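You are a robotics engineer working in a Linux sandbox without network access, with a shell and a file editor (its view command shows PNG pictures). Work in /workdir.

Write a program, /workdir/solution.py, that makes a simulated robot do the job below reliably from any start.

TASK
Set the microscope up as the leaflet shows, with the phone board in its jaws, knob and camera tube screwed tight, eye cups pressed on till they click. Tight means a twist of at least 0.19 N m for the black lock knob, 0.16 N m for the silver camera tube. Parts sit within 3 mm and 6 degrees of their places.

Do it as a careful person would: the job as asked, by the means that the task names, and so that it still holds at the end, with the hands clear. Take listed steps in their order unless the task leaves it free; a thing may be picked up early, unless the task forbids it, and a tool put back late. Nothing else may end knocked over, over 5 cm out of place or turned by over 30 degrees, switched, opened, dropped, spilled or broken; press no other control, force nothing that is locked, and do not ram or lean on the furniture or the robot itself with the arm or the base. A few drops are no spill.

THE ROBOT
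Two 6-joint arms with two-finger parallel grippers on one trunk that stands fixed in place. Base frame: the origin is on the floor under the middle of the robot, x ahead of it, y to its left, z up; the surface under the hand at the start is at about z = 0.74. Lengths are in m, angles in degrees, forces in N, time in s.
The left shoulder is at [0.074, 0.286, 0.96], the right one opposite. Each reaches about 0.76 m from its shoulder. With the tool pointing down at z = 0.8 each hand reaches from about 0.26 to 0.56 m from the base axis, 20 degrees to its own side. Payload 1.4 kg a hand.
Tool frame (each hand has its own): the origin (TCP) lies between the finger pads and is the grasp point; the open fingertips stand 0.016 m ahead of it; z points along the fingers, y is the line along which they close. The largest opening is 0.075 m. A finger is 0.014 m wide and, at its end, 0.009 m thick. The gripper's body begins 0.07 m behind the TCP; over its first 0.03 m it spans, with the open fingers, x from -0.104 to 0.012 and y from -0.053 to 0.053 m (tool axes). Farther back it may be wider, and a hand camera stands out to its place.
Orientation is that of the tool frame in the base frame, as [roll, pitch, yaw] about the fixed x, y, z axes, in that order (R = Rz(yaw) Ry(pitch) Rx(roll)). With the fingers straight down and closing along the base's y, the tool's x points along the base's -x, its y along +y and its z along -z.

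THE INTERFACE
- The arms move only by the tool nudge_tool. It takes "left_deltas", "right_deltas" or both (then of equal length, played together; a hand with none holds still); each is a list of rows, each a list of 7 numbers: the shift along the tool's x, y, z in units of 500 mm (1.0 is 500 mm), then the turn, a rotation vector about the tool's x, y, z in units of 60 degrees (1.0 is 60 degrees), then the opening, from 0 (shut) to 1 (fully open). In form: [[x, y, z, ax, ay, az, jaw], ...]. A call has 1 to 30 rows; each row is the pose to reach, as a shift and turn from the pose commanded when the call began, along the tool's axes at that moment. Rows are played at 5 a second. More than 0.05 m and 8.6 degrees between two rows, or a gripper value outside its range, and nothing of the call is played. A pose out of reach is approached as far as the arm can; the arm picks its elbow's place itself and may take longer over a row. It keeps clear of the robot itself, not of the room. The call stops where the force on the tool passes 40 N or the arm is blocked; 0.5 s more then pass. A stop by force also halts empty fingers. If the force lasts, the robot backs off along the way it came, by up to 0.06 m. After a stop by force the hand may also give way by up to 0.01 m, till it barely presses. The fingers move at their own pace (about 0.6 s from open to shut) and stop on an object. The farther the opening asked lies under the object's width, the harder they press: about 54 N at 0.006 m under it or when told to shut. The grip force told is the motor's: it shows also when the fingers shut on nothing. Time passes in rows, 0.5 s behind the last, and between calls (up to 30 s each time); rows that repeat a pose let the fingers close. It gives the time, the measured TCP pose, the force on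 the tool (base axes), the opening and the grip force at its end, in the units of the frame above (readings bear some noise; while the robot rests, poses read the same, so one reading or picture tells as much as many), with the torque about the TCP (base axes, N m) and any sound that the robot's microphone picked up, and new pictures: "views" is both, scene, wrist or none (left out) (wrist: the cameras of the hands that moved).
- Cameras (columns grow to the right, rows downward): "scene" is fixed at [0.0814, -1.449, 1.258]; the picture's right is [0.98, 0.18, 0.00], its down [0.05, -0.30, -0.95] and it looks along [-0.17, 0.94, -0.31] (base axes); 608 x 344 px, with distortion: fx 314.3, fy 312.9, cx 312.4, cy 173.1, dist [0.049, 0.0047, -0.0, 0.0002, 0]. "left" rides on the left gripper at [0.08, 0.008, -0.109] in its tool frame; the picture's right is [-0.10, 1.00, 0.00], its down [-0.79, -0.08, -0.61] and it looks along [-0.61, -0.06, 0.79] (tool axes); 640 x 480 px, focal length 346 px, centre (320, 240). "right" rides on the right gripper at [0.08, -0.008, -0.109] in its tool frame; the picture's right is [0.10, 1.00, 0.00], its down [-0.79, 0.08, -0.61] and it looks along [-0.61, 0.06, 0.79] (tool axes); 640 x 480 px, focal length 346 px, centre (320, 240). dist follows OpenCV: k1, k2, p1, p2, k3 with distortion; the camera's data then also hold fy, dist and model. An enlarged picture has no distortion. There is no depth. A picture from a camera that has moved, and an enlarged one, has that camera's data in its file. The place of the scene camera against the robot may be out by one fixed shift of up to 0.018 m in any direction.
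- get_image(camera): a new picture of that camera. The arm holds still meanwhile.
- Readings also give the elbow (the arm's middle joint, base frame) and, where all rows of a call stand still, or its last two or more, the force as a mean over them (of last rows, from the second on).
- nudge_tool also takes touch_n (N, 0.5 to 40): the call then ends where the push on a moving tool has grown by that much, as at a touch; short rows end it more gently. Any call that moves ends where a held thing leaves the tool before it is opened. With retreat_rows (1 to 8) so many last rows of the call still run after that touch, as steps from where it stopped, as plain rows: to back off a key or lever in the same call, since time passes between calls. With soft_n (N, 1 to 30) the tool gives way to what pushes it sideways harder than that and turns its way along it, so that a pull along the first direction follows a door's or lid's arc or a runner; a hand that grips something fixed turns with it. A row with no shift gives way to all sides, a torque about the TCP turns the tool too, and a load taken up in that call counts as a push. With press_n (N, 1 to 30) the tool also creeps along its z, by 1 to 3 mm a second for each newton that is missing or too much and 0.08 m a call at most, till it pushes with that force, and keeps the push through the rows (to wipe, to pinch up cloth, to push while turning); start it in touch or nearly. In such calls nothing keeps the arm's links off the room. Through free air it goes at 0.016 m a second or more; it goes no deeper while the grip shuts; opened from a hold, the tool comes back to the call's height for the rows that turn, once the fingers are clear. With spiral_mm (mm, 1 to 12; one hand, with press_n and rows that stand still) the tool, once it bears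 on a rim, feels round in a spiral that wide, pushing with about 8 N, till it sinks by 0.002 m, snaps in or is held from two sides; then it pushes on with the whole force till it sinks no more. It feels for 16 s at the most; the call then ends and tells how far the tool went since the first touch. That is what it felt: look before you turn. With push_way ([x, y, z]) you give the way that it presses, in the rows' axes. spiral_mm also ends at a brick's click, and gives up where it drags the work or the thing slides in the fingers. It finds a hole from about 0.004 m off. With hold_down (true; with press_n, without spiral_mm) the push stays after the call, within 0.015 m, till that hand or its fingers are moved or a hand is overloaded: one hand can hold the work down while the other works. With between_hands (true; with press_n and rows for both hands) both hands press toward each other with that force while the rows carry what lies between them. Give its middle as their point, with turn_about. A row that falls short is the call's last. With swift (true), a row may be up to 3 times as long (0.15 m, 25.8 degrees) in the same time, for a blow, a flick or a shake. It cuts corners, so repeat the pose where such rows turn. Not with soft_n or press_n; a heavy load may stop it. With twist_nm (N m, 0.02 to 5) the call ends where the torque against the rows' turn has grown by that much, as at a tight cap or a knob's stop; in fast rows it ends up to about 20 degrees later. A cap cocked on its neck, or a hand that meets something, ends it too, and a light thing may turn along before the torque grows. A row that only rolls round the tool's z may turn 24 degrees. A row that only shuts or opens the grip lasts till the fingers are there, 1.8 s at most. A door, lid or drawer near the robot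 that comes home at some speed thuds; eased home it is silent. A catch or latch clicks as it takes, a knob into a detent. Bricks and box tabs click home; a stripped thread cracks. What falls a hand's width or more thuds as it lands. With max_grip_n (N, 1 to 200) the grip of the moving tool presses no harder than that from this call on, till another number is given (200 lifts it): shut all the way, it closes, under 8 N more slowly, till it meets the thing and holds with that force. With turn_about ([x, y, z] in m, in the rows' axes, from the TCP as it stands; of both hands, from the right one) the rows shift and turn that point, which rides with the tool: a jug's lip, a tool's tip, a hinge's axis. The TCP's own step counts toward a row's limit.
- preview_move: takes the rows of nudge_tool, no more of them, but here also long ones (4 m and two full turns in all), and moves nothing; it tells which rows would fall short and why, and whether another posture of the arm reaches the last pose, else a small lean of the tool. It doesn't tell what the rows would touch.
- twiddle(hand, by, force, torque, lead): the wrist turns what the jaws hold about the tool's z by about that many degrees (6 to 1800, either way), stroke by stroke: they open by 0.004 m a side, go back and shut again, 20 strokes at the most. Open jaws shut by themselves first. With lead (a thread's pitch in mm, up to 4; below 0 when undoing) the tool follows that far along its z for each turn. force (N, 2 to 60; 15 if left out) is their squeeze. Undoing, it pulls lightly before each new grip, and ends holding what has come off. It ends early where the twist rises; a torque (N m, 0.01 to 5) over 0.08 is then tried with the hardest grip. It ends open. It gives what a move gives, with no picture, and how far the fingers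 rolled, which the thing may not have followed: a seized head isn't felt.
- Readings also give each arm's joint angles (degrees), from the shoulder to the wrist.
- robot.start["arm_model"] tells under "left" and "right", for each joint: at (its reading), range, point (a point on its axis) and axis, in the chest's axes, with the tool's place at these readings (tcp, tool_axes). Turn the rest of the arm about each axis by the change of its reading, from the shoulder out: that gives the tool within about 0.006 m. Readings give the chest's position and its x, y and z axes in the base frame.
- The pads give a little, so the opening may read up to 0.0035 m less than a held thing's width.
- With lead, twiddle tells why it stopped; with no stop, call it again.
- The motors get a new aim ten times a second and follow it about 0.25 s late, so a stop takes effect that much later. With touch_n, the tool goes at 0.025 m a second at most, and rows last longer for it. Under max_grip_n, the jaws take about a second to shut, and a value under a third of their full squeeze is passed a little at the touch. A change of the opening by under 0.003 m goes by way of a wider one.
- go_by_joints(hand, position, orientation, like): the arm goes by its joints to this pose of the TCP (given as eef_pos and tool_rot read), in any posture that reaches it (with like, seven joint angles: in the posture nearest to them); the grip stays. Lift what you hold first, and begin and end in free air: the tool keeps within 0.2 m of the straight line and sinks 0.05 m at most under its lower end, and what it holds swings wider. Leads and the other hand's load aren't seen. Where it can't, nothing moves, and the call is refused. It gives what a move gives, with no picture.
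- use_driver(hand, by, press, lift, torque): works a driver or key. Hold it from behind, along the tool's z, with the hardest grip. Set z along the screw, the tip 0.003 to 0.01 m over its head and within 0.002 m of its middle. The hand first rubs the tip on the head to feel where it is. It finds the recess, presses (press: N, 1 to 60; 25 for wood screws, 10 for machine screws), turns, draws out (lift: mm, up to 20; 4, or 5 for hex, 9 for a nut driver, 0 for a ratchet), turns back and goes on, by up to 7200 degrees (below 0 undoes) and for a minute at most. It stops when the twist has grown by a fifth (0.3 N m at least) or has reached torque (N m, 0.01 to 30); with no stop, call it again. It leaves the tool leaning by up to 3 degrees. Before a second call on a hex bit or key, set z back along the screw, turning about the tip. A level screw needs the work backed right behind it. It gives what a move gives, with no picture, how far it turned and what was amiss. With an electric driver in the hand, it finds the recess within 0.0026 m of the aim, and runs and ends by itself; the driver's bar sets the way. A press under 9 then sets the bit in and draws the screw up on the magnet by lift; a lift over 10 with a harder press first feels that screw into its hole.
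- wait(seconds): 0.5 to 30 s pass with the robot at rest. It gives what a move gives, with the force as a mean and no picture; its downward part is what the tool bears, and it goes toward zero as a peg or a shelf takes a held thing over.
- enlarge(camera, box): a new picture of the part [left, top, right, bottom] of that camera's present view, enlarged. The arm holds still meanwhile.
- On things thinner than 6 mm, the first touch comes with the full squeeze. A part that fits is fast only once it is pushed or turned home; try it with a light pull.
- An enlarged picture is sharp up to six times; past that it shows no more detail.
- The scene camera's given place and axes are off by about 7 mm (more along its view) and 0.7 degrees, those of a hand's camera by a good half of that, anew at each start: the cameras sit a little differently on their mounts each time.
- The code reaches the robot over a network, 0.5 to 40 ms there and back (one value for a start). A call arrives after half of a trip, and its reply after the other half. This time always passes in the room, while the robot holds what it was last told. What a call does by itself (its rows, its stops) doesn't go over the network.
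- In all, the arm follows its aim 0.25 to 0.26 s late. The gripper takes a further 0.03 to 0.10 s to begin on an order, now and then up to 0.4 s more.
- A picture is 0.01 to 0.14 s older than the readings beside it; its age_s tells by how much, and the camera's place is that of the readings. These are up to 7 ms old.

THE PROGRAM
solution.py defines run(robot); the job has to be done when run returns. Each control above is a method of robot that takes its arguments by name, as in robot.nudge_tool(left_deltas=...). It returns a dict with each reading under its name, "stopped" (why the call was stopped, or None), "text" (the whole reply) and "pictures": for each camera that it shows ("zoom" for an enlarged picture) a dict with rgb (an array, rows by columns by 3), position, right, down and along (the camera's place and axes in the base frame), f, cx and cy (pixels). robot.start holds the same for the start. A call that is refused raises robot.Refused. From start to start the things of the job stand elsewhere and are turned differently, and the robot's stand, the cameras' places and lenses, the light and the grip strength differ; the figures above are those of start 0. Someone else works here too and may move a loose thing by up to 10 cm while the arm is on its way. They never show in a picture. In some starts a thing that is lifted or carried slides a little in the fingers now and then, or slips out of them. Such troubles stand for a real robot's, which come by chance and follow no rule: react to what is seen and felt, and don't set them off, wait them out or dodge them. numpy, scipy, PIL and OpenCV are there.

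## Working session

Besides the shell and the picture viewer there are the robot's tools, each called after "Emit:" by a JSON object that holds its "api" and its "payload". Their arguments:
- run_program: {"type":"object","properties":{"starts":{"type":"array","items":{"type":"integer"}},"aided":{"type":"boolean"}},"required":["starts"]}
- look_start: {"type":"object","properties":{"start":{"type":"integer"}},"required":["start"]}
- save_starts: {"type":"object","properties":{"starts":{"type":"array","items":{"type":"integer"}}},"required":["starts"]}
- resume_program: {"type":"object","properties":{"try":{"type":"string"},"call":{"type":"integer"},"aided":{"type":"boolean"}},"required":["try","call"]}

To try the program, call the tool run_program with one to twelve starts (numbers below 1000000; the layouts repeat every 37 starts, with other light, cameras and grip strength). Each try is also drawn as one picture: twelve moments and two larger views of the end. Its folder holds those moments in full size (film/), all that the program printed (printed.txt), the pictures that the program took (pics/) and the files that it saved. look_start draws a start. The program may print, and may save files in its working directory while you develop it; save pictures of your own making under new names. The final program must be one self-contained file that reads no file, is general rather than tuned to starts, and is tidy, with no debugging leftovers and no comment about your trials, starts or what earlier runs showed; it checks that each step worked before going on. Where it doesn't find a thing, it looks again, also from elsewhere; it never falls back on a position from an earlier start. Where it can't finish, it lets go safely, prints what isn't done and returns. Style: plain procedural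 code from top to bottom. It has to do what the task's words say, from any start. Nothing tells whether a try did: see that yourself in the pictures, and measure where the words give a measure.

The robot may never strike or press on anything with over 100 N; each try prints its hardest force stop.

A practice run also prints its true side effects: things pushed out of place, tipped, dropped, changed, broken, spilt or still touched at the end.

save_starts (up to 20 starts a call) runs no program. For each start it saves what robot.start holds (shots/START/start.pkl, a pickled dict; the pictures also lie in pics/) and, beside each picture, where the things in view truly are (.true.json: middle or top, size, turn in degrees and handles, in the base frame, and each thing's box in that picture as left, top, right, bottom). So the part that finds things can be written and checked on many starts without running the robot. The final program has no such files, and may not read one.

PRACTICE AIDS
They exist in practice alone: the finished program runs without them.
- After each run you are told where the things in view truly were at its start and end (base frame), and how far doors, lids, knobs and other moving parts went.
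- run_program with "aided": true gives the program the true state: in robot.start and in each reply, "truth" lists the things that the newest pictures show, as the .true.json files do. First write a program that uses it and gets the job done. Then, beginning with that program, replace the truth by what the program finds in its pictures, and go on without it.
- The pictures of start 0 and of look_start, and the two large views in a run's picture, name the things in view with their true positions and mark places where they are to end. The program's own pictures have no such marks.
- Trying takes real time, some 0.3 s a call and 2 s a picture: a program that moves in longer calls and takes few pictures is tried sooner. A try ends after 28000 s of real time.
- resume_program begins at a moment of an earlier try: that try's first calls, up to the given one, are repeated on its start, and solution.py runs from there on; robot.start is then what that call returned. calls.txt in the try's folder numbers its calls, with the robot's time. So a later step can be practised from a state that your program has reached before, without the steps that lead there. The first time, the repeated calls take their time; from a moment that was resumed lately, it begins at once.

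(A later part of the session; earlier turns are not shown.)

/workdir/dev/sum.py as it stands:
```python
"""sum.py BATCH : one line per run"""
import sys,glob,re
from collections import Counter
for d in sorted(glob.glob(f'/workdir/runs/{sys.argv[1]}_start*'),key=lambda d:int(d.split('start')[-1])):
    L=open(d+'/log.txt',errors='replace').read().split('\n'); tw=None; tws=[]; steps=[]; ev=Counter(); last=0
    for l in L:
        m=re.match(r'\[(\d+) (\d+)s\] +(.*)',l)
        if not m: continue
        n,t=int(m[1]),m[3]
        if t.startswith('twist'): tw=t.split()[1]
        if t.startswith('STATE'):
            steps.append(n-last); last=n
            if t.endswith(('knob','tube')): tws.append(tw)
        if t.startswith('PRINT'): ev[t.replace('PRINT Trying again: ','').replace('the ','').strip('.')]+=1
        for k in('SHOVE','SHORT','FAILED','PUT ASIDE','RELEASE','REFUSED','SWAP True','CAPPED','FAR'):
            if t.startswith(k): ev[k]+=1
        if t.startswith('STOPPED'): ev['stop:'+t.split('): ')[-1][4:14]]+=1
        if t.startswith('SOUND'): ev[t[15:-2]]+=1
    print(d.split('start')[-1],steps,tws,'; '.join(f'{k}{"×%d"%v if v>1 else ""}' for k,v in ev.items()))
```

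```bash
cd /workdir && ls && wc -l src/*.py && python dev/sum.py 046
```

```text
dev
pics
runs
shots
solution.py
src
start0
tmp
   164 src/10_math.py
   120 src/20_mesh.py
   118 src/30_parts.py
   105 src/35_kinds.py
   218 src/40_fit.py
   252 src/50_world.py
   419 src/60_search.py
   517 src/70_plan.py
   245 src/80_move.py
   636 src/85_work.py
    95 src/90_run.py
  2889 total
20 [95, 28, 120, 32, 115, 16, 17, 17, 104, 16, 71, 19, 38, 50] ['0.58', '0.48'] PUT ASIDE; jaw did not go in; stop:torque gre×2; snap×2
21 [91, 17, 112, 26, 160, 17, 17, 65, 104, 31, 80, 20, 34, 35] ['0.54', '0.44'] SHOVE×2; PUT ASIDE×2; stop:held thing; arm left fingers; stop:torque gre×2; snap×2
22 [83, 38, 52, 20, 139, 15, 16, 39, 106, 30, 74, 20, 34, 53] ['0.80', '0.44'] PUT ASIDE×2; SHOVE; stop:held thing; thud; eyepiece left fingers; stop:torque gre×2; arm found no free way; snap×2
23 [77, 16, 84, 22, 79, 36, 18, 20, 114, 45, 69, 18, 32, 39] ['0.49', '0.41'] SHOVE; PUT ASIDE; fingers did not close on body as they should×2; stop:torque gre×3; snap×2
24 [101, 16, 57, 16, 84, 15, 15, 17, 101, 17, 80, 16, 31, 118] ['0.48', '0.44'] stop:torque gre×2; snap×2; cup is not where it was×4
25 [83, 51, 98, 18, 94, 15, 19, 16, 102, 30, 80, 19, 41, 34] ['0.53', '0.44'] SHOVE; SHORT; stop:held thing; plate left fingers; stop:torque gre×2; snap×2
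26 [77, 16, 37, 33, 104, 21, 17, 15, 106, 31, 73, 16, 38, 34] ['0.57', '0.47'] stop:torque gre×2; snap×2
27 [77, 34, 51, 19, 89, 15, 17, 15, 108, 16, 61, 16, 32, 35] ['0.65', '0.48'] SHOVE; stop:torque gre; FAR; snap×2
28 [79, 18, 42, 18, 100, 21, 18, 29, 102, 16, 69, 23, 37, 67] ['0.53', '0.64'] stop:torque gre×2; snap×2
29 [77, 29, 157, 34, 133, 72, 19, 16, 101, 18, 78, 35, 41] ['0.44', '0.50'] fingers did not close on jaw as they should; SHOVE; lamp is not where it was×2; tray is not where it was; PUT ASIDE×2; FAR×46; arm found no free way×6; stop:torque gre×2; SHORT×2; fingers did not get round camera×2; cup is not where it was; snap; cup did not go in; CAPPED
30 [83, 34, 68, 51, 129, 91] [] SHOVE×6; fingers did not get round jaw; PUT ASIDE; column is not where it was; SHORT; FAR; no way was found to bring column to its place×3; FAILED
31 [93, 19, 34, 16, 55, 18, 21, 18, 103, 18, 74, 20, 52, 66] ['0.55', '0.72'] stop:torque gre; snap×2
```

```bash
cd /workdir && cat src/85_work.py
```

```text
# ----------------------------------------------------------------------------------------------
# Working: finding, picking up, fitting and checking
# ----------------------------------------------------------------------------------------------

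BENCH = ((0.14, 0.76), (-0.66, 0.58))
SURROUNDINGS = ((0.3, 0.95), (-0.5, 0.8))
PARTS = tuple(GRIPS)
# Postures from which the two arms' cameras together see each place on the bench from several sides.
LOOKOUTS = np.array([(-10, -4, 98, 48, 90, 0), (-34, 4, 94, 79, 91, -74), (-6, 18, 85, 74, 108, -96), (10, 26, 63, 80, 91, -108),
                     (39, 41, 43, 80, 93, -91), (43, 10, 86, 79, 86, 16), (25, -16, 106, 82, 96, 18), (10, 7, 94, 81, 111, 110)], float)
# How many millimetres off its aim a part may come down on its place, where that is not one.
LEEWAY = {"plate": 0.6, "jaw": 0.55, "board": 0.6, "knob": 0.7, "tube": 0.7, "column": 1.5, "sleeve": 1.3, "arm": 1.5, "body": 1.5}
# Parts that may be worked round on the rim of their place.
STURDY = ("jaw", "lamp", "column", "sleeve", "arm", "camera", "eyepiece")
# For the threads: the twist that counts as tight (N m), and how far the part goes down as it is screwed on (mm).
THREADS = {"knob": (0.19, 7), "tube": (0.16, 4)}
STROKE_STEP, SPARE_STEPS = 7.5, 3
TIME_ALLOWED = 5400


def sweep(world, variety=0):
    """Pictures of the whole bench from well above it, with the fingers shut so that they hide less."""
    views = []
    for hand in HANDS:
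        for posture in LOOKOUTS if not held_by(world, hand) else ():
            world[hand]["jaw"] = 0.0
            posture = posture + variety * world["dice"].normal(0, [8, 4, 5, 0, 8, 25])
            views += view_from(world, hand, np.clip(posture - np.outer([0, 10, 20], [0, 1, 0, 0, 0, 0]), JOINT_LOW + 4, JOINT_HIGH - 4))
        world[hand]["jaw"] = float(not held_by(world, hand))
    return views


def survey(world):
    """Finds all things, and learns the errors of the arms and cameras on the way."""
    world["floor"] = TABLE + 0.17
    views = sweep(world)
    if not search(world, views, ["base"], BENCH, 0):
        raise Trouble("the base was not found")
    base = present(world, "base")[0]
    for hand in HANDS[::-1]:
        for aside, tilt, roll in ((0, 10, 80 * SIDE[hand]), (45 * SIDE[hand], 40, 0), (0, 10, -80 * SIDE[hand])):
            for view in view_of(world, hand, middle_of(world, base), 0.33, bearing(hand, middle_of(world, base)) + aside, tilt, roll):
                study_fingers(world, view)
                views.append(view)
    worth = -norm(np.array([v["camera"][:3, 3] for v in views]) - middle_of(world, base))
    review(world, [views[k] for k in np.argsort(-worth)], [base])
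    review(world, views, search(world, views, ["tray"], BENCH, 0))
    review(world, views, search(world, views, ["body", "arm"], BENCH))
    find_leaflet(world, views)
    find_table_edge(world, views)
    search(world, views, ["carton", "box"], SURROUNDINGS)
    review(world, views, search(world, views, PARTS, BENCH))
    world["floor"] = TABLE + max([0.07] + [2 * t["shape"]["radius"] for t in world["things"] if t["lost"] and t["kind"] in PARTS])
    for thing in present(world, *PARTS):
        if thing["kind"] in TOP_HEAVY or thing["score"] < 0.45:
            look_closely(world, thing, middle_of(world, thing))
    for thing in world["things"]:
        if thing["lost"] and thing["kind"] in PARTS and not hunt(world, thing, None):
            raise Trouble(f"the {thing['kind']} was not found")
    world.update({"floor": TABLE, "right end": min(middle_of(world, thing)[1] for thing in present(world)) - 0.01})


def nearest_hand(place):
    return "left" if place[1] > 0 else "right"


def look_round(world, place, distance):
    """Pictures of a place from three sides, one after the other."""
    hand, turned = nearest_hand(place), world["dice"].uniform(-15, 15)
    if held_by(world, hand) and abs(place[1]) < 0.25:
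        hand = HANDS[hand == "left"]
    for far, aside, tilt in ((1, 0, 15), (1.15, 50, 32), (1.15, -50, 32)):
        yield from view_of(world, hand, place, far * distance, bearing(hand, place) + aside + turned, tilt)


def seen_anew(world, thing):
    """Looks at a thing from other sides; tells whether it is near where it is believed to be."""
    for k, view in enumerate(look_round(world, middle_of(world, thing), 0.17 + thing["shape"]["radius"])):
        loosen(world, thing, *np.array((2, 3, 3, 3) if thing["on"] else (6, 0.1, 0.1, 3)) * (1 + k / 2))
        if believable(study(world, view, [thing]).get(thing["slot"])):
            return True
    return False


def look_closely(world, thing, place, reach=0.035):
    """Searches new pictures of a place, so far round it, for a thing; tells whether it was found."""
    views = []
    for view in look_round(world, place, min(0.13 + 1.4 * reach + 2 * thing["shape"]["radius"], 0.42)):
        study(world, view)
        views.append(view)
    thing["lost"] = True
    others = [t for t in world["things"] if t["lost"] and t["kind"] == thing["kind"] and t is not thing]
    region = np.clip(place[:2, None] + [-reach, reach], *np.array(BENCH).T[..., None])
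    search(dict(world, things=[t for t in world["things"] if not any(t is other for other in others)]), views, [thing["kind"]], region,
           3 * (thing["kind"] in PARTS))
    if not thing["lost"]:
        review(world, views, [thing])
    return not thing["lost"]


def follow_leads(world, thing):
    """Looks closely at the places that seemed most like a lost thing; tells whether it was at one of them."""
    leads, visited = sorted([lead for lead in world["leads"] if lead[1] == thing["kind"]], key=lambda lead: -lead[0]), []
    world["leads"] = [lead for lead in world["leads"] if lead[1] != thing["kind"]]
    for _, kind, at in leads:
        place = apply(at, thing["shape"]["middle"])
        if len(visited) < 3 and all(norm(place - old) > 0.03 for old in visited) and unclaimed(world, kind, at):
            visited.append(place)
            if look_closely(world, thing, place):
                return True
    return False


def hunt(world, thing, last):
    """Looks for a lost thing where it last was, if that is known, then round that place, then all over the bench."""
    if last is not None and any(look_closely(world, thing, last, reach) for reach in (0.035, 0.14)):
        return True
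    for variety in (0.5, 1):
        if follow_leads(world, thing):
            return True
        views = sweep(world, variety)
        review(world, views, present(world, "base", "tray"))
        for found in search(world, views, [thing["kind"]], BENCH, 2 * (thing["kind"] in PARTS)):
            review(world, views, [found])
            if variety < 1:
                look_closely(world, found, middle_of(world, found))
        if not thing["lost"]:
            return True
    return follow_leads(world, thing)


def find_again(world, thing):
    """Finds a thing that is not where it was believed to be."""
    thing["lost"], floor, last = False, world["floor"], middle_of(world, thing)
    if not ((thing["on"] or thing["kind"] not in PARTS) and seen_anew(world, thing)):
        thing.update(at=place_of(world, thing), lost=True, on=None, fitted=False)
        world.update(leads=[], floor=TABLE + (0.27 if thing["kind"] == "base" else max(2 * thing["shape"]["radius"], 0.07)))
        try:
            if not hunt(world, thing, np.r_[last[:2], TABLE + 0.015]):
                raise Trouble(f"the {thing['kind']} was not found")
        finally:
            world["floor"] = floor
    thing["confirmed"] = norm(middle_of(world, thing) - last) < 0.008


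def look_at(world, hand, thing):
    """Takes a picture and learns from it; gives the fit of this thing."""
    return study(world, take_view(world, hand), [thing]).get(thing["slot"])


def grip_spread(thing, *sizes):
    """A covariance, in a held thing's axes, from deviations in mm and degrees along and about the tool's axes."""
    to_own = adjoint(inverse(thing["at"]))
    return to_own @ np.diag(np.r_[np.array(sizes[:3]) * MM, np.radians(sizes[3:])] ** 2) @ to_own.T


def let_go(world, thing, on=None):
    hand = thing["on"]
    hand_over(world, thing, on)
    world[hand].update(load=NO_LOAD, droop=np.zeros(6))
    set_jaws(world, hand, min(thing["width"] + 0.011, OPENING))
    withdraw(world, hand, -BACK_OFF * tool_of(world, hand)[:3, 2])


def still_held(world, thing):
    """Checks the grip by its width; a thing that has gone is given up as lost."""
    hand = thing["on"]
    if world[hand]["width"] < thing["width"] - 0.006:
        hand_over(world, thing, None)
        world[hand].update(load=NO_LOAD, droop=np.zeros(6))
        thing["lost"] = True
        raise Trouble(f"the {thing['kind']} left the fingers")


def reach_round(world, thing, hand, tool, opening):
    """Brings the open fingers round a thing, as this tool pose has it, after a close look; gives the pose taken.

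    If that look fails on a thing that was just found unmoved, it is the look that is at fault."""
    arm, planned = world[hand], tool
    grasp = inverse(place_of(world, thing)) @ tool
    arm["jaw"] = float(opening / OPENING)
    travel(world, hand, reading_for(world, hand, tool @ shift(z=-BACK_OFF)))
    loosen(world, thing, *((0.5, 0.5, 0.3, 1) if thing["on"] else (2, 0.3, 0.3, 3)))
    thing.update(lost=belied(look_at(world, hand, thing)) and not thing["confirmed"], confirmed=False)
    if thing["lost"]:
        raise Trouble(f"the {thing['kind']} is not where it was")
    tools = place_of(world, thing) @ likenesses(thing["kind"]) @ grasp
    tool, jolts = tools[angle_of(inverse(planned) @ tools).argmin()], 0
    glide(world, hand, tool @ shift(z=0.008 - BACK_OFF), tool, from_afar=True)
    for slack in (1, 1.3, 1.7, 2.1, 2.5):
        off = to_twist(inverse(tool) @ tool_of(world, hand))
        if (np.abs(off[:3]) < slack * np.array([0.002, 0.002, 0.0014])).all():
            return tool
        if slack == 2.5 or norm(off[:3]) > 0.014 / slack or arm["adrift"]:
            break
        jolts = trim(world, hand, tool, jolts)
    arm["failures"].append(reading_for(world, hand, tool))
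    withdraw(world, hand, -BACK_OFF * tool[:3, 2])
    raise Trouble(f"the fingers did not get round the {thing['kind']}")


def pick_up(world, thing, move):
    hand, arm = move["hand"], world[move["hand"]]
    tool = reach_round(world, thing, hand, move["tool"], move["opening"])
    grasp = inverse(place_of(world, thing)) @ tool
    if move["skewed"]:
        skew = inverse(move["square"]) @ move["tool"]
        grasp = grasp @ inverse(skew) @ shift(x=skew[0, 3])
    set_jaws(world, hand, 0, max_grip_n=25 if thing["kind"] == "board" else 200)
    if not -0.0045 < arm["width"] - move["width"] < 0.002:
        set_jaws(world, hand, max(arm["width"] + 0.008, move["opening"]))
        withdraw(world, hand, -BACK_OFF * tool[:3, 2])
        thing["lost"] = True
        raise Trouble(f"the fingers did not close on the {thing['kind']} as they should")
    centred = inverse(grasp @ from_twist(to_twist(inverse(tool) @ tool_of(world, hand)) * [1, 0, 1, 0, 1, 0]))
    tray = next((tray for tray in present(world, "tray") if thing["sunk"] > 0.002 and (thing["on"] or tray) is tray), None)
    hand_over(world, thing, hand)
    thing.update(width=move["width"], fitted=False, taken=dict(move, tool=tool_of(world, hand), posture=arm["read"]))
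    if move["skewed"]:
        thing["at"] = centred
        put_thing(world, thing, centred, grip_spread(thing, 2.5, 0.3, 2.5, 0.6, 7, 0.6), hand)
    else:
        world["spread"][slots(thing), slots(thing)] += grip_spread(thing, 0.6, 3, 0.4, 4, 1.2, 4)
        suppose(world, thing, centred, grip_spread(thing, 30, 0.25, 30, 0.5, 60, 0.5))
    arm["load"] = (KINDS[thing["kind"]][2], *apply(thing["at"], thing["shape"]["centre"]))
    if tray:
        return pull_out(world, thing, tray)
    withdraw(world, hand, move["station"]["way"] * (move["station"]["travel"] + 0.03), 0.006)
    return check_grip(world, thing, fresh=True)


def pull_out(world, thing, tray):
    """Draws a held thing out of its hole, leaning toward the middle of the light tray, which might else hang on it."""
    hand, start, foot = thing["on"], tool_of(world, thing["on"]), place_of(world, thing)[:3, 3]
    axis = np.cross(UP, middle_of(world, tray) - foot)
    for lean in (2, 4, -2):
        tool = pose(None, foot) @ turn(axis, lean * min(norm(axis) / 0.05, 1)) @ pose(None, -foot) @ start
        follow(world, hand, np.vstack([[start], shift(z=np.arange(0.001, thing["sunk"] + 0.034, 0.005)) @ tool]))
        loosen(world, tray, 1.5, 0.05, 0.05, 1)
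        if check_grip(world, thing, tray, fresh=True):
            return
        glide(world, hand, tool_of(world, hand), start)
    let_go(world, thing)
    thing["lost"] = tray["lost"] = True
    raise Trouble(f"the {thing['kind']} sticks in the tray")


def check_grip(world, thing, *others, fresh=False):
    """Sees whether a thing has slid in the fingers, and how far; tells whether the others may be where they are believed."""
    still_held(world, thing)
    view = take_view(world, thing["on"])
    scene = scene_of(world, view, [thing] + [t for t in present(world) if t is not thing])
    wide = grip_spread(thing, 3, 0.3, 3, 0.7, 7, 0.7)
    fit = match(view, scene, 0, wide)
    if fit and fit["fit"] < 0.6:
        farther = match(view, scene, 0, 9 * wide)
        fit = farther if believable(farther) and farther["fit"] > max(fit["fit"] + 0.15, 0.56) else fit
    slid = believable(fit) and fit["slid"] > (4 if fresh else 1.3)
    if slid:
        world["spread"][slots(thing), slots(thing)] += wide * min(fit["slid"] / 6, 3) ** 2
    fits = study(world, view, others + (thing,) * bool(slid or fresh))
    world[thing["on"]]["load"] = (KINDS[thing["kind"]][2], *apply(thing["at"], thing["shape"]["centre"]))
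    fits = [fits.get(other["slot"]) for other in others]
    return any(map(believable, fits)) or not any(map(belied, fits))


def foot_of(thing):
    """The corners of the end with which a thing goes into its place, in its own axes."""
    at, form, half, low, _ = thing["shape"]["solids"][0]
    return apply(at, [(x * half[0], y * half[1], low) for x in (-1, 1) for y in (-1, 1)] if form == "square" else [(0, 0, low)])


def height_over(world, thing, seat):
    """How far a thing's foot is above its seat, along the seat's z."""
    return apply(inverse(seat) @ place_of(world, thing), foot_of(thing).mean(0))[2] - foot_of(thing)[0, 2]


def work_in(world, thing, tool, seat):
    """Presses a held thing lightly on the rim that it has met at this tool pose, and works it round till it may sink in."""
    hand, phases = thing["on"], np.linspace(0, 1, 25)
    foot = apply(tool @ thing["at"], foot_of(thing).mean(0))
    at, radii = pose(seat[:3, :3], foot), 7 * np.minimum(3 * np.minimum(phases, 1 - phases), 1)
    angles = 5 * np.pi * phases + world["dice"].uniform(0, 2 * np.pi)
    stirs = mm(radii * np.cos(angles), radii * np.sin(angles), 0 * radii) @ turn("z", 0.25 * radii * np.sin(1.6 * angles))
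< truncated lines 287-346 >
...ight(), depth), depth + 0.004, 0.005) + 0.005),
                                      frames_at(world, hand, over()[None] - [0, 0.3, 0, 0, 0, 0])[6, 0]]))
    arm["failures"].append(arm["read"])
    thing["misses"] += 1
    stack_under(host)[-1]["lost"] = True
    return False


def set_down(world, thing, move):
    """Sets a held thing on the table."""
    hand, seat = move["hand"], move["tool"] @ thing["at"]
    travel(world, hand, reading_for(world, hand, shift(z=0.03) @ move["tool"]))
    check_grip(world, thing)
    tool = seat @ inverse(thing["at"])
    glide(world, hand, shift(z=0.02) @ tool, shift(z=-0.003) @ tool, 0.004, from_afar=True)
    let_go(world, thing)
    loosen(world, thing, 1.5, 3, 4, 3)
    suppose(world, thing, seat, upright_spread(thing["shape"], seat, 30, 0.3, 0.6, 30))
    thing["left at"] = thing["left at"] + [seat]
    thing.update(sunk=move["station"]["travel"], lost=belied(look_at(world, hand, thing)))


def misfit(thing, seat):
    """How many metres and degrees a thing on its host is from this seat."""
    off = inverse(seat) @ thing["at"]
    middle = thing["shape"]["middle"]
    return norm(apply(off, middle) - middle), angle_of(off @ likenesses(thing["kind"])).min() \
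        if KINDS[thing["kind"]][1] != ROUND else angle_between(off[:3, 2], UP)


def seat_stations(world, kind, seats, depth):
    return [station(place_of(world, host) @ at, host, depth, (place_of(world, host) @ at)[:3, 2], twist=30 * (kind in THREADS))
            for host, at in seats]


def put_aside(world, thing, centres, radii):
    """Carries a thing to a free place outside these balls; tells whether there was a way."""
    for _ in range(6):
        goals = [stop for stop in resting_stations(world, thing, 12) if stop["host"] is None and
                 (norm(centres - apply(stop["at"], thing["shape"]["middle"])) - radii).min() > thing["shape"]["radius"] + 0.01]
        move = next_move(world, thing, goals) if goals else None
        if move is None:
            return False
        carry_out(world, thing, move)
        if any(move["station"] is goal for goal in goals):
            return True
    return False


def release(world, thing):
    """Sets a held thing down wherever that can be done, if need be where it was taken from."""
    world[thing["on"]]["failures"].append(thing["taken"]["posture"])
    if not put_aside(world, thing, np.zeros((1, 3)), 0):
        carry_out(world, thing, thing["taken"])


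def lay_down(world, thing):
    """Lowers a held thing straight down till it touches something, and lets go."""
    lowest = apply(place_of(world, thing), thing["shape"]["points"])[:, 2].min()
    tool = tool_of(world, thing["on"])
    glide(world, thing["on"], tool, shift(z=TABLE - lowest) @ tool, touch_n=8)
    let_go(world, thing)


def make_room(world, thing, move):
    """Moves the loose parts away that stand in the way of a pushy plan; tells whether any was moved."""
    parts = [t for t in present(world, *PARTS) if t is not thing and not t["fitted"]]
    blockers, centres, radii = {}, [], []
    for h, hand in enumerate(HANDS):
        if len(links := move["chain"][move["chain"]["hand"] == h]):
            blockers.update({t["slot"]: t for t in parts
                             if room_prices(without_parts(world, t), thing, hand, move["stops"], links).max() >= NEVER})
            balls = arm_balls(frames_at(world, hand, reading_for(world, hand, links["tool"])), links["opening"])
            centres.append(balls[0].reshape(-1, 3))
            radii.append(np.tile(balls[1], len(links)))
    return any([put_aside(world, other, np.vstack(centres), np.concatenate(radii)) for other in blockers.values()])


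def shove(world, thing):
    """Pushes a thing that the fingers cannot get round to where it has more room; tells whether there was a way."""
    plan = None if thing["on"] or thing["shoves"] > 7 else best_shove(world, thing)
    if plan is None:
        return False
    thing["shoves"] += 1
    hand, tool, way, atop = plan
    start = inverse(place_of(world, thing)) @ tool
    world[hand]["jaw"] = 0.0
    travel(world, hand, reading_for(world, hand, shift(z=0.04) @ tool))
    loosen(world, thing, 2, 0.3, 0.3, 3)
    if not belied(look_at(world, hand, thing)):
        tool = pose(None, (place_of(world, thing) @ start)[:3, 3] * [1, 1, 0] + tool[2, 3] * UP) @ pose(tool[:3, :3])
        glide(world, hand, shift(z=0.032) @ tool, tool, from_afar=True)
        torques = atop * torques_for(hand, world[hand]["read"], tool[:3, 3], -5 * UP)
        if atop:
            tool = shift(z=-0.005) @ tool
            glide(world, hand, shift(z=0.005) @ tool, tool, torques=torques)
        glide(world, hand, tool, pose(None, way + 0.007 * atop * unit(way)) @ tool, 0.004, torques=torques)
        thing["at"] = pose(None, 0.85 * way) @ thing["at"]
        glide(world, hand, tool_of(world, hand), pose(None, 0.04 * UP + 0.85 * way) @ tool)
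    thing["lost"] = True
    return True


def stroke_room(world, thing, hand, tools, width):
    """For tool poses round a thing, whether the hand can take each."""
    q = reading_for(world, hand, tools)
    free = slack_of(q) > 3
    if free.any():
        free[free] = room_at(world, hand, q[free], width, thing, far=0.01) > 0.003
    return free


def best_stroke(world, thing, seat):
    """The hand and the tool poses of a long and steady clockwise stroke on a thing at this seat, and where to enter it."""
    grasps, widths, prices = grasps_of(thing["kind"])
    spins, best = turn("z", -np.arange(0, 360, STROKE_STEP)), (0, None, None)
    for k in np.argsort(-np.abs(grasps[:, 2, 2])):
        worth = (0.4 - 0.6 * grasps[k, 2, 2]) * (1 - 0.3 * prices[k])
        for hand in HANDS if grasps[k, 2, 2] < -0.2 and worth * 27 > best[0] else ():
            tools = seat @ spins @ grasps[k]
            free = stroke_room(world, thing, hand, tools, loose_width(widths[k]))
            runs = np.cumprod([np.roll(free, -n) for n in range(27)], 0).sum(0)
            if worth * runs.max() > best[0] and runs.max() > SPARE_STEPS + 3:
                tools = np.roll(tools, -runs.argmax(), 0)[:runs.max() - SPARE_STEPS]
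                entries = shift(z=0.007) @ tools @ shift(z=-BACK_OFF)
                ease = slack_of(reading_for(world, hand, entries)) * stroke_room(world, thing, hand, entries, loose_width(widths[k]))
                if ease.max() > 0:
                    best = worth * runs.max(), hand, tools, ease.argmax()
    if best[1] is None:
        raise Trouble(f"no way was found to turn the {thing['kind']}")
    return best[1:]


def start_thread(world, thing):
    """Turns a held thing that rests on its thread, pressing a little, as far as the hand can go."""
    hand, at = thing["on"], place_of(world, thing)
    tools = at @ shift(z=-0.003) @ turn("z", -np.arange(0, 120, STROKE_STEP)) @ inverse(thing["at"])
    free = stroke_room(world, thing, hand, shift(z=0.003) @ tools, thing["width"])
    exits = stroke_room(world, thing, hand, shift(z=0.003) @ tools @ shift(z=-BACK_OFF), loose_width(thing["width"]))
    follow(world, hand, tools[:max([3, *np.flatnonzero(np.cumprod([True, *free[1:]]) * exits)]) + 1])


def twist_on(world, hand, reply, seat):
    """The torque with which a thing at this seat resists being turned clockwise, with the joints' friction in it."""
    lever = tool_of(world, hand)[:3, 3] - seat[:3, 3]
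    return (reply[hand + "_wrist_torque"] + np.cross(lever, reply[hand + "_force"])) @ seat[:3, 2]


def tighten(world, hand, reply, seat, least):
    """Turns on in small steps till the twist is well over what is asked; tells whether it came to that."""
    arm = world[hand]
    for steps in range(round(SPARE_STEPS * STROKE_STEP / 1.5)):
        twist = twist_on(world, hand, reply, seat)
        if twist > least + 0.25 or (steps > 6 and twist < 0.2):
            return twist > least + 0.25
        tool = tool_of(world, hand)
        step = np.diff(reading_for(world, hand, np.array([tool, seat @ turn("z", -1.5) @ inverse(seat) @ tool])), axis=0)[0]
        reply = play(world, hand, [arm["aim"] + step / 2, arm["aim"] + step])
    return twist_on(world, hand, reply, seat) > least + 0.2


def screw_home(world, thing, seat):
    """Screws a thing that sits on its thread down to this pose on its host, stroke by stroke, till it is tight.

    Each stroke begins a little before the fingers shut, lest the joints' friction be taken for the thread's.
    Fingers that slip off may have met the thread's end, so the next stroke is a short one that feels for it."""
    host, width, least = thing["on"], GRIPS[thing["kind"]][0][1] * MM, THREADS[thing["kind"]][0]
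    hand, tools, entry = best_stroke(world, thing, place_of(world, host) @ seat)
    stroke = inverse(place_of(world, host) @ seat) @ tools
    arm, tight, slipped, away, limit = world[hand], False, False, True, 0.33
    for strokes_left in range(int(11 * 360 / STROKE_STEP / (len(tools) - 1)), -1, -1):
        if away:
            reach_round(world, thing, hand, shift(z=thing["at"][2, 3] - seat[2, 3]) @ tools[entry], loose_width(width))
        home = place_of(world, host) @ seat
        tools, begun = home @ stroke, home @ turn("z", -3) @ stroke[0]
        follow(world, hand, np.array([*way_round(world, hand, tools, 0), begun]))
        set_jaws(world, hand, 0, max_grip_n=200)
        gripped = abs(arm["width"] - width) < 0.003
        if gripped:
            reply = follow(world, hand, np.array([begun, *tools[1:3 if slipped else None]]), twist_nm=limit)
            slipped = arm["width"] < width - 0.006
            if not slipped and (reply["stopped"] or twist_on(world, hand, reply, home) > 0.25):
                tight = tighten(world, hand, reply, home, least)
                limit = min(limit + 0.1 * bool(reply["stopped"]), 0.63)
        away = tight or slipped or arm["adrift"] or not gripped or not strokes_left
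        set_jaws(world, hand, loose_width(width))
        if away:
            if len(way := way_round(world, hand, tools, entry)) > 1:
                follow(world, hand, way)
            withdraw(world, hand, -BACK_OFF * tool_of(world, hand)[:3, 2])
            put_thing(world, thing, seat @ mm(z=3 * (not tight)), spread_of(1, 3, 2, 2), host)
        if tight:
            return check_place(world, thing, hand)
    raise Trouble(f"the {thing['kind']} does not get tight")


def way_round(world, hand, tools, last):
    """Those of a row of tool poses from the one that the tool is nearest to up to the one with this number."""
    first = angle_of(inverse(tool_of(world, hand)) @ tools).argmin()
    return tools[np.linspace(first, last, abs(first - last) + 1).astype(int)]


def check_place(world, thing, hand):
    """Looks at a thing that has just been let go."""
    thing["lost"] = not (believable(look_at(world, hand, thing)) or seen_anew(world, thing))


def carry_out(world, thing, move):
    """Picks a thing up, or leaves it at a station, as the move says."""
    stop = move["station"]
    if thing["on"] not in HANDS:
        pick_up(world, thing, move)
    elif stop["host"] is None:
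        set_down(world, thing, move)
    elif lower_into(world, thing, move):
        if thing["kind"] in THREADS:
            start_thread(world, thing)
        let_go(world, thing, stop["host"])
        put_thing(world, thing, inverse(place_of(world, stop["host"])) @ stop["at"],
                  spread_of(1, 5 if stop["host"]["kind"] == "tray" else 1.5, 2, 2), stop["host"])
        thing["sunk"] = stop["travel"]
        check_place(world, thing, move["hand"])
    else:
        raise Trouble(f"the {thing['kind']} did not go in")


def sits_at(world, thing, host, seat):
    """Whether a thing is at this seat; one with a thread may be anywhere along it."""
    if thing["lost"] or thing["on"] is not host:
        return False
    if thing["kind"] in THREADS:
        gap, angle = misfit(thing, seat @ shift(z=(inverse(seat) @ thing["at"])[2, 3]))
        return gap < 0.003 and angle < 6
    gap, angle = misfit(thing, seat)
    if thing["kind"] == "cup":
        return gap < 0.006 if world["clicked"] else gap < 0.0012 and angle < 4
    return (gap < 0.003 and angle < 5) if thing["kind"] in STURDY else (gap < 0.0022 and angle < 4)


def make_fast(world, thing, seat):
    """Tightens a thing that is at its seat, if it has a thread, and counts it as fitted."""
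    if thing["kind"] in THREADS:
        seat = seat @ mm(z=-THREADS[thing["kind"]][1])
        screw_home(world, thing, seat)
        if thing["lost"] or misfit(thing, seat)[0] > 0.003:
            raise Trouble(f"the {thing['kind']} is tight but not home")
    suppose(world, thing, seat, spread_of(0.3, 0.2, 0.3, 0.4))
    thing["fitted"] = True


def change_seats(world, thing, seats, depth):
    """If a part can get only to the seat that its twin has, moves the twin on to the free one; tells whether it did."""
    for twin in present(world, thing["kind"]):
        if twin["fitted"] and thing["kind"] in TOP_HEAVY:
            emptied = dict(world, things=[t for t in world["things"] if t is not twin])
            if next_move(emptied, thing, seat_stations(world, thing["kind"], [(twin["on"], twin["at"])], depth)) and \
                    next_move(world, twin, seat_stations(world, thing["kind"], seats, depth)):
                twin["fitted"] = False
                fit_one(world, [twin], seats, depth)
                return True
    return False


def fit_one(world, parts, seats, depth):
    """Brings one of these parts to one of these seats, each a host and a pose on it, or clears the way for that."""
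    for _ in range(24):
        if world["clock"] > TIME_ALLOWED:
            break
        for thing in [*things_of(world, "base", "tray"), *parts]:
            if thing["lost"]:
                find_again(world, thing)
        for thing, (host, seat) in itertools.product(parts, seats):
            if sits_at(world, thing, host, seat):
                return make_fast(world, thing, seat)
        goals = seat_stations(world, parts[0]["kind"], seats, depth)
        parts, moves = [t for t in parts if t["on"] in HANDS] or parts, []
        for thing in parts:
            if not any(move["price"] < 6 for _, move in moves) and (move := next_move(world, thing, goals)):
                moves.append((thing, move))
        if moves:
            thing, move = min(moves, key=lambda pair: pair[1]["price"])
            carry_out(world, thing, move)
            parts = [thing]
        elif parts[0]["on"] in HANDS:
            release(world, parts[0])
        elif change_seats(world, parts[0], seats, depth):
            return None
        elif not any((move := next_move(world, thing, goals, pushy=True)) and make_room(world, thing, move) or shove(world, thing)
                     for thing in parts):
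            raise Trouble(f"no way was found to bring the {parts[0]['kind']} to its place")
    raise Trouble(f"the {parts[0]['kind']} did not get to its place")
```

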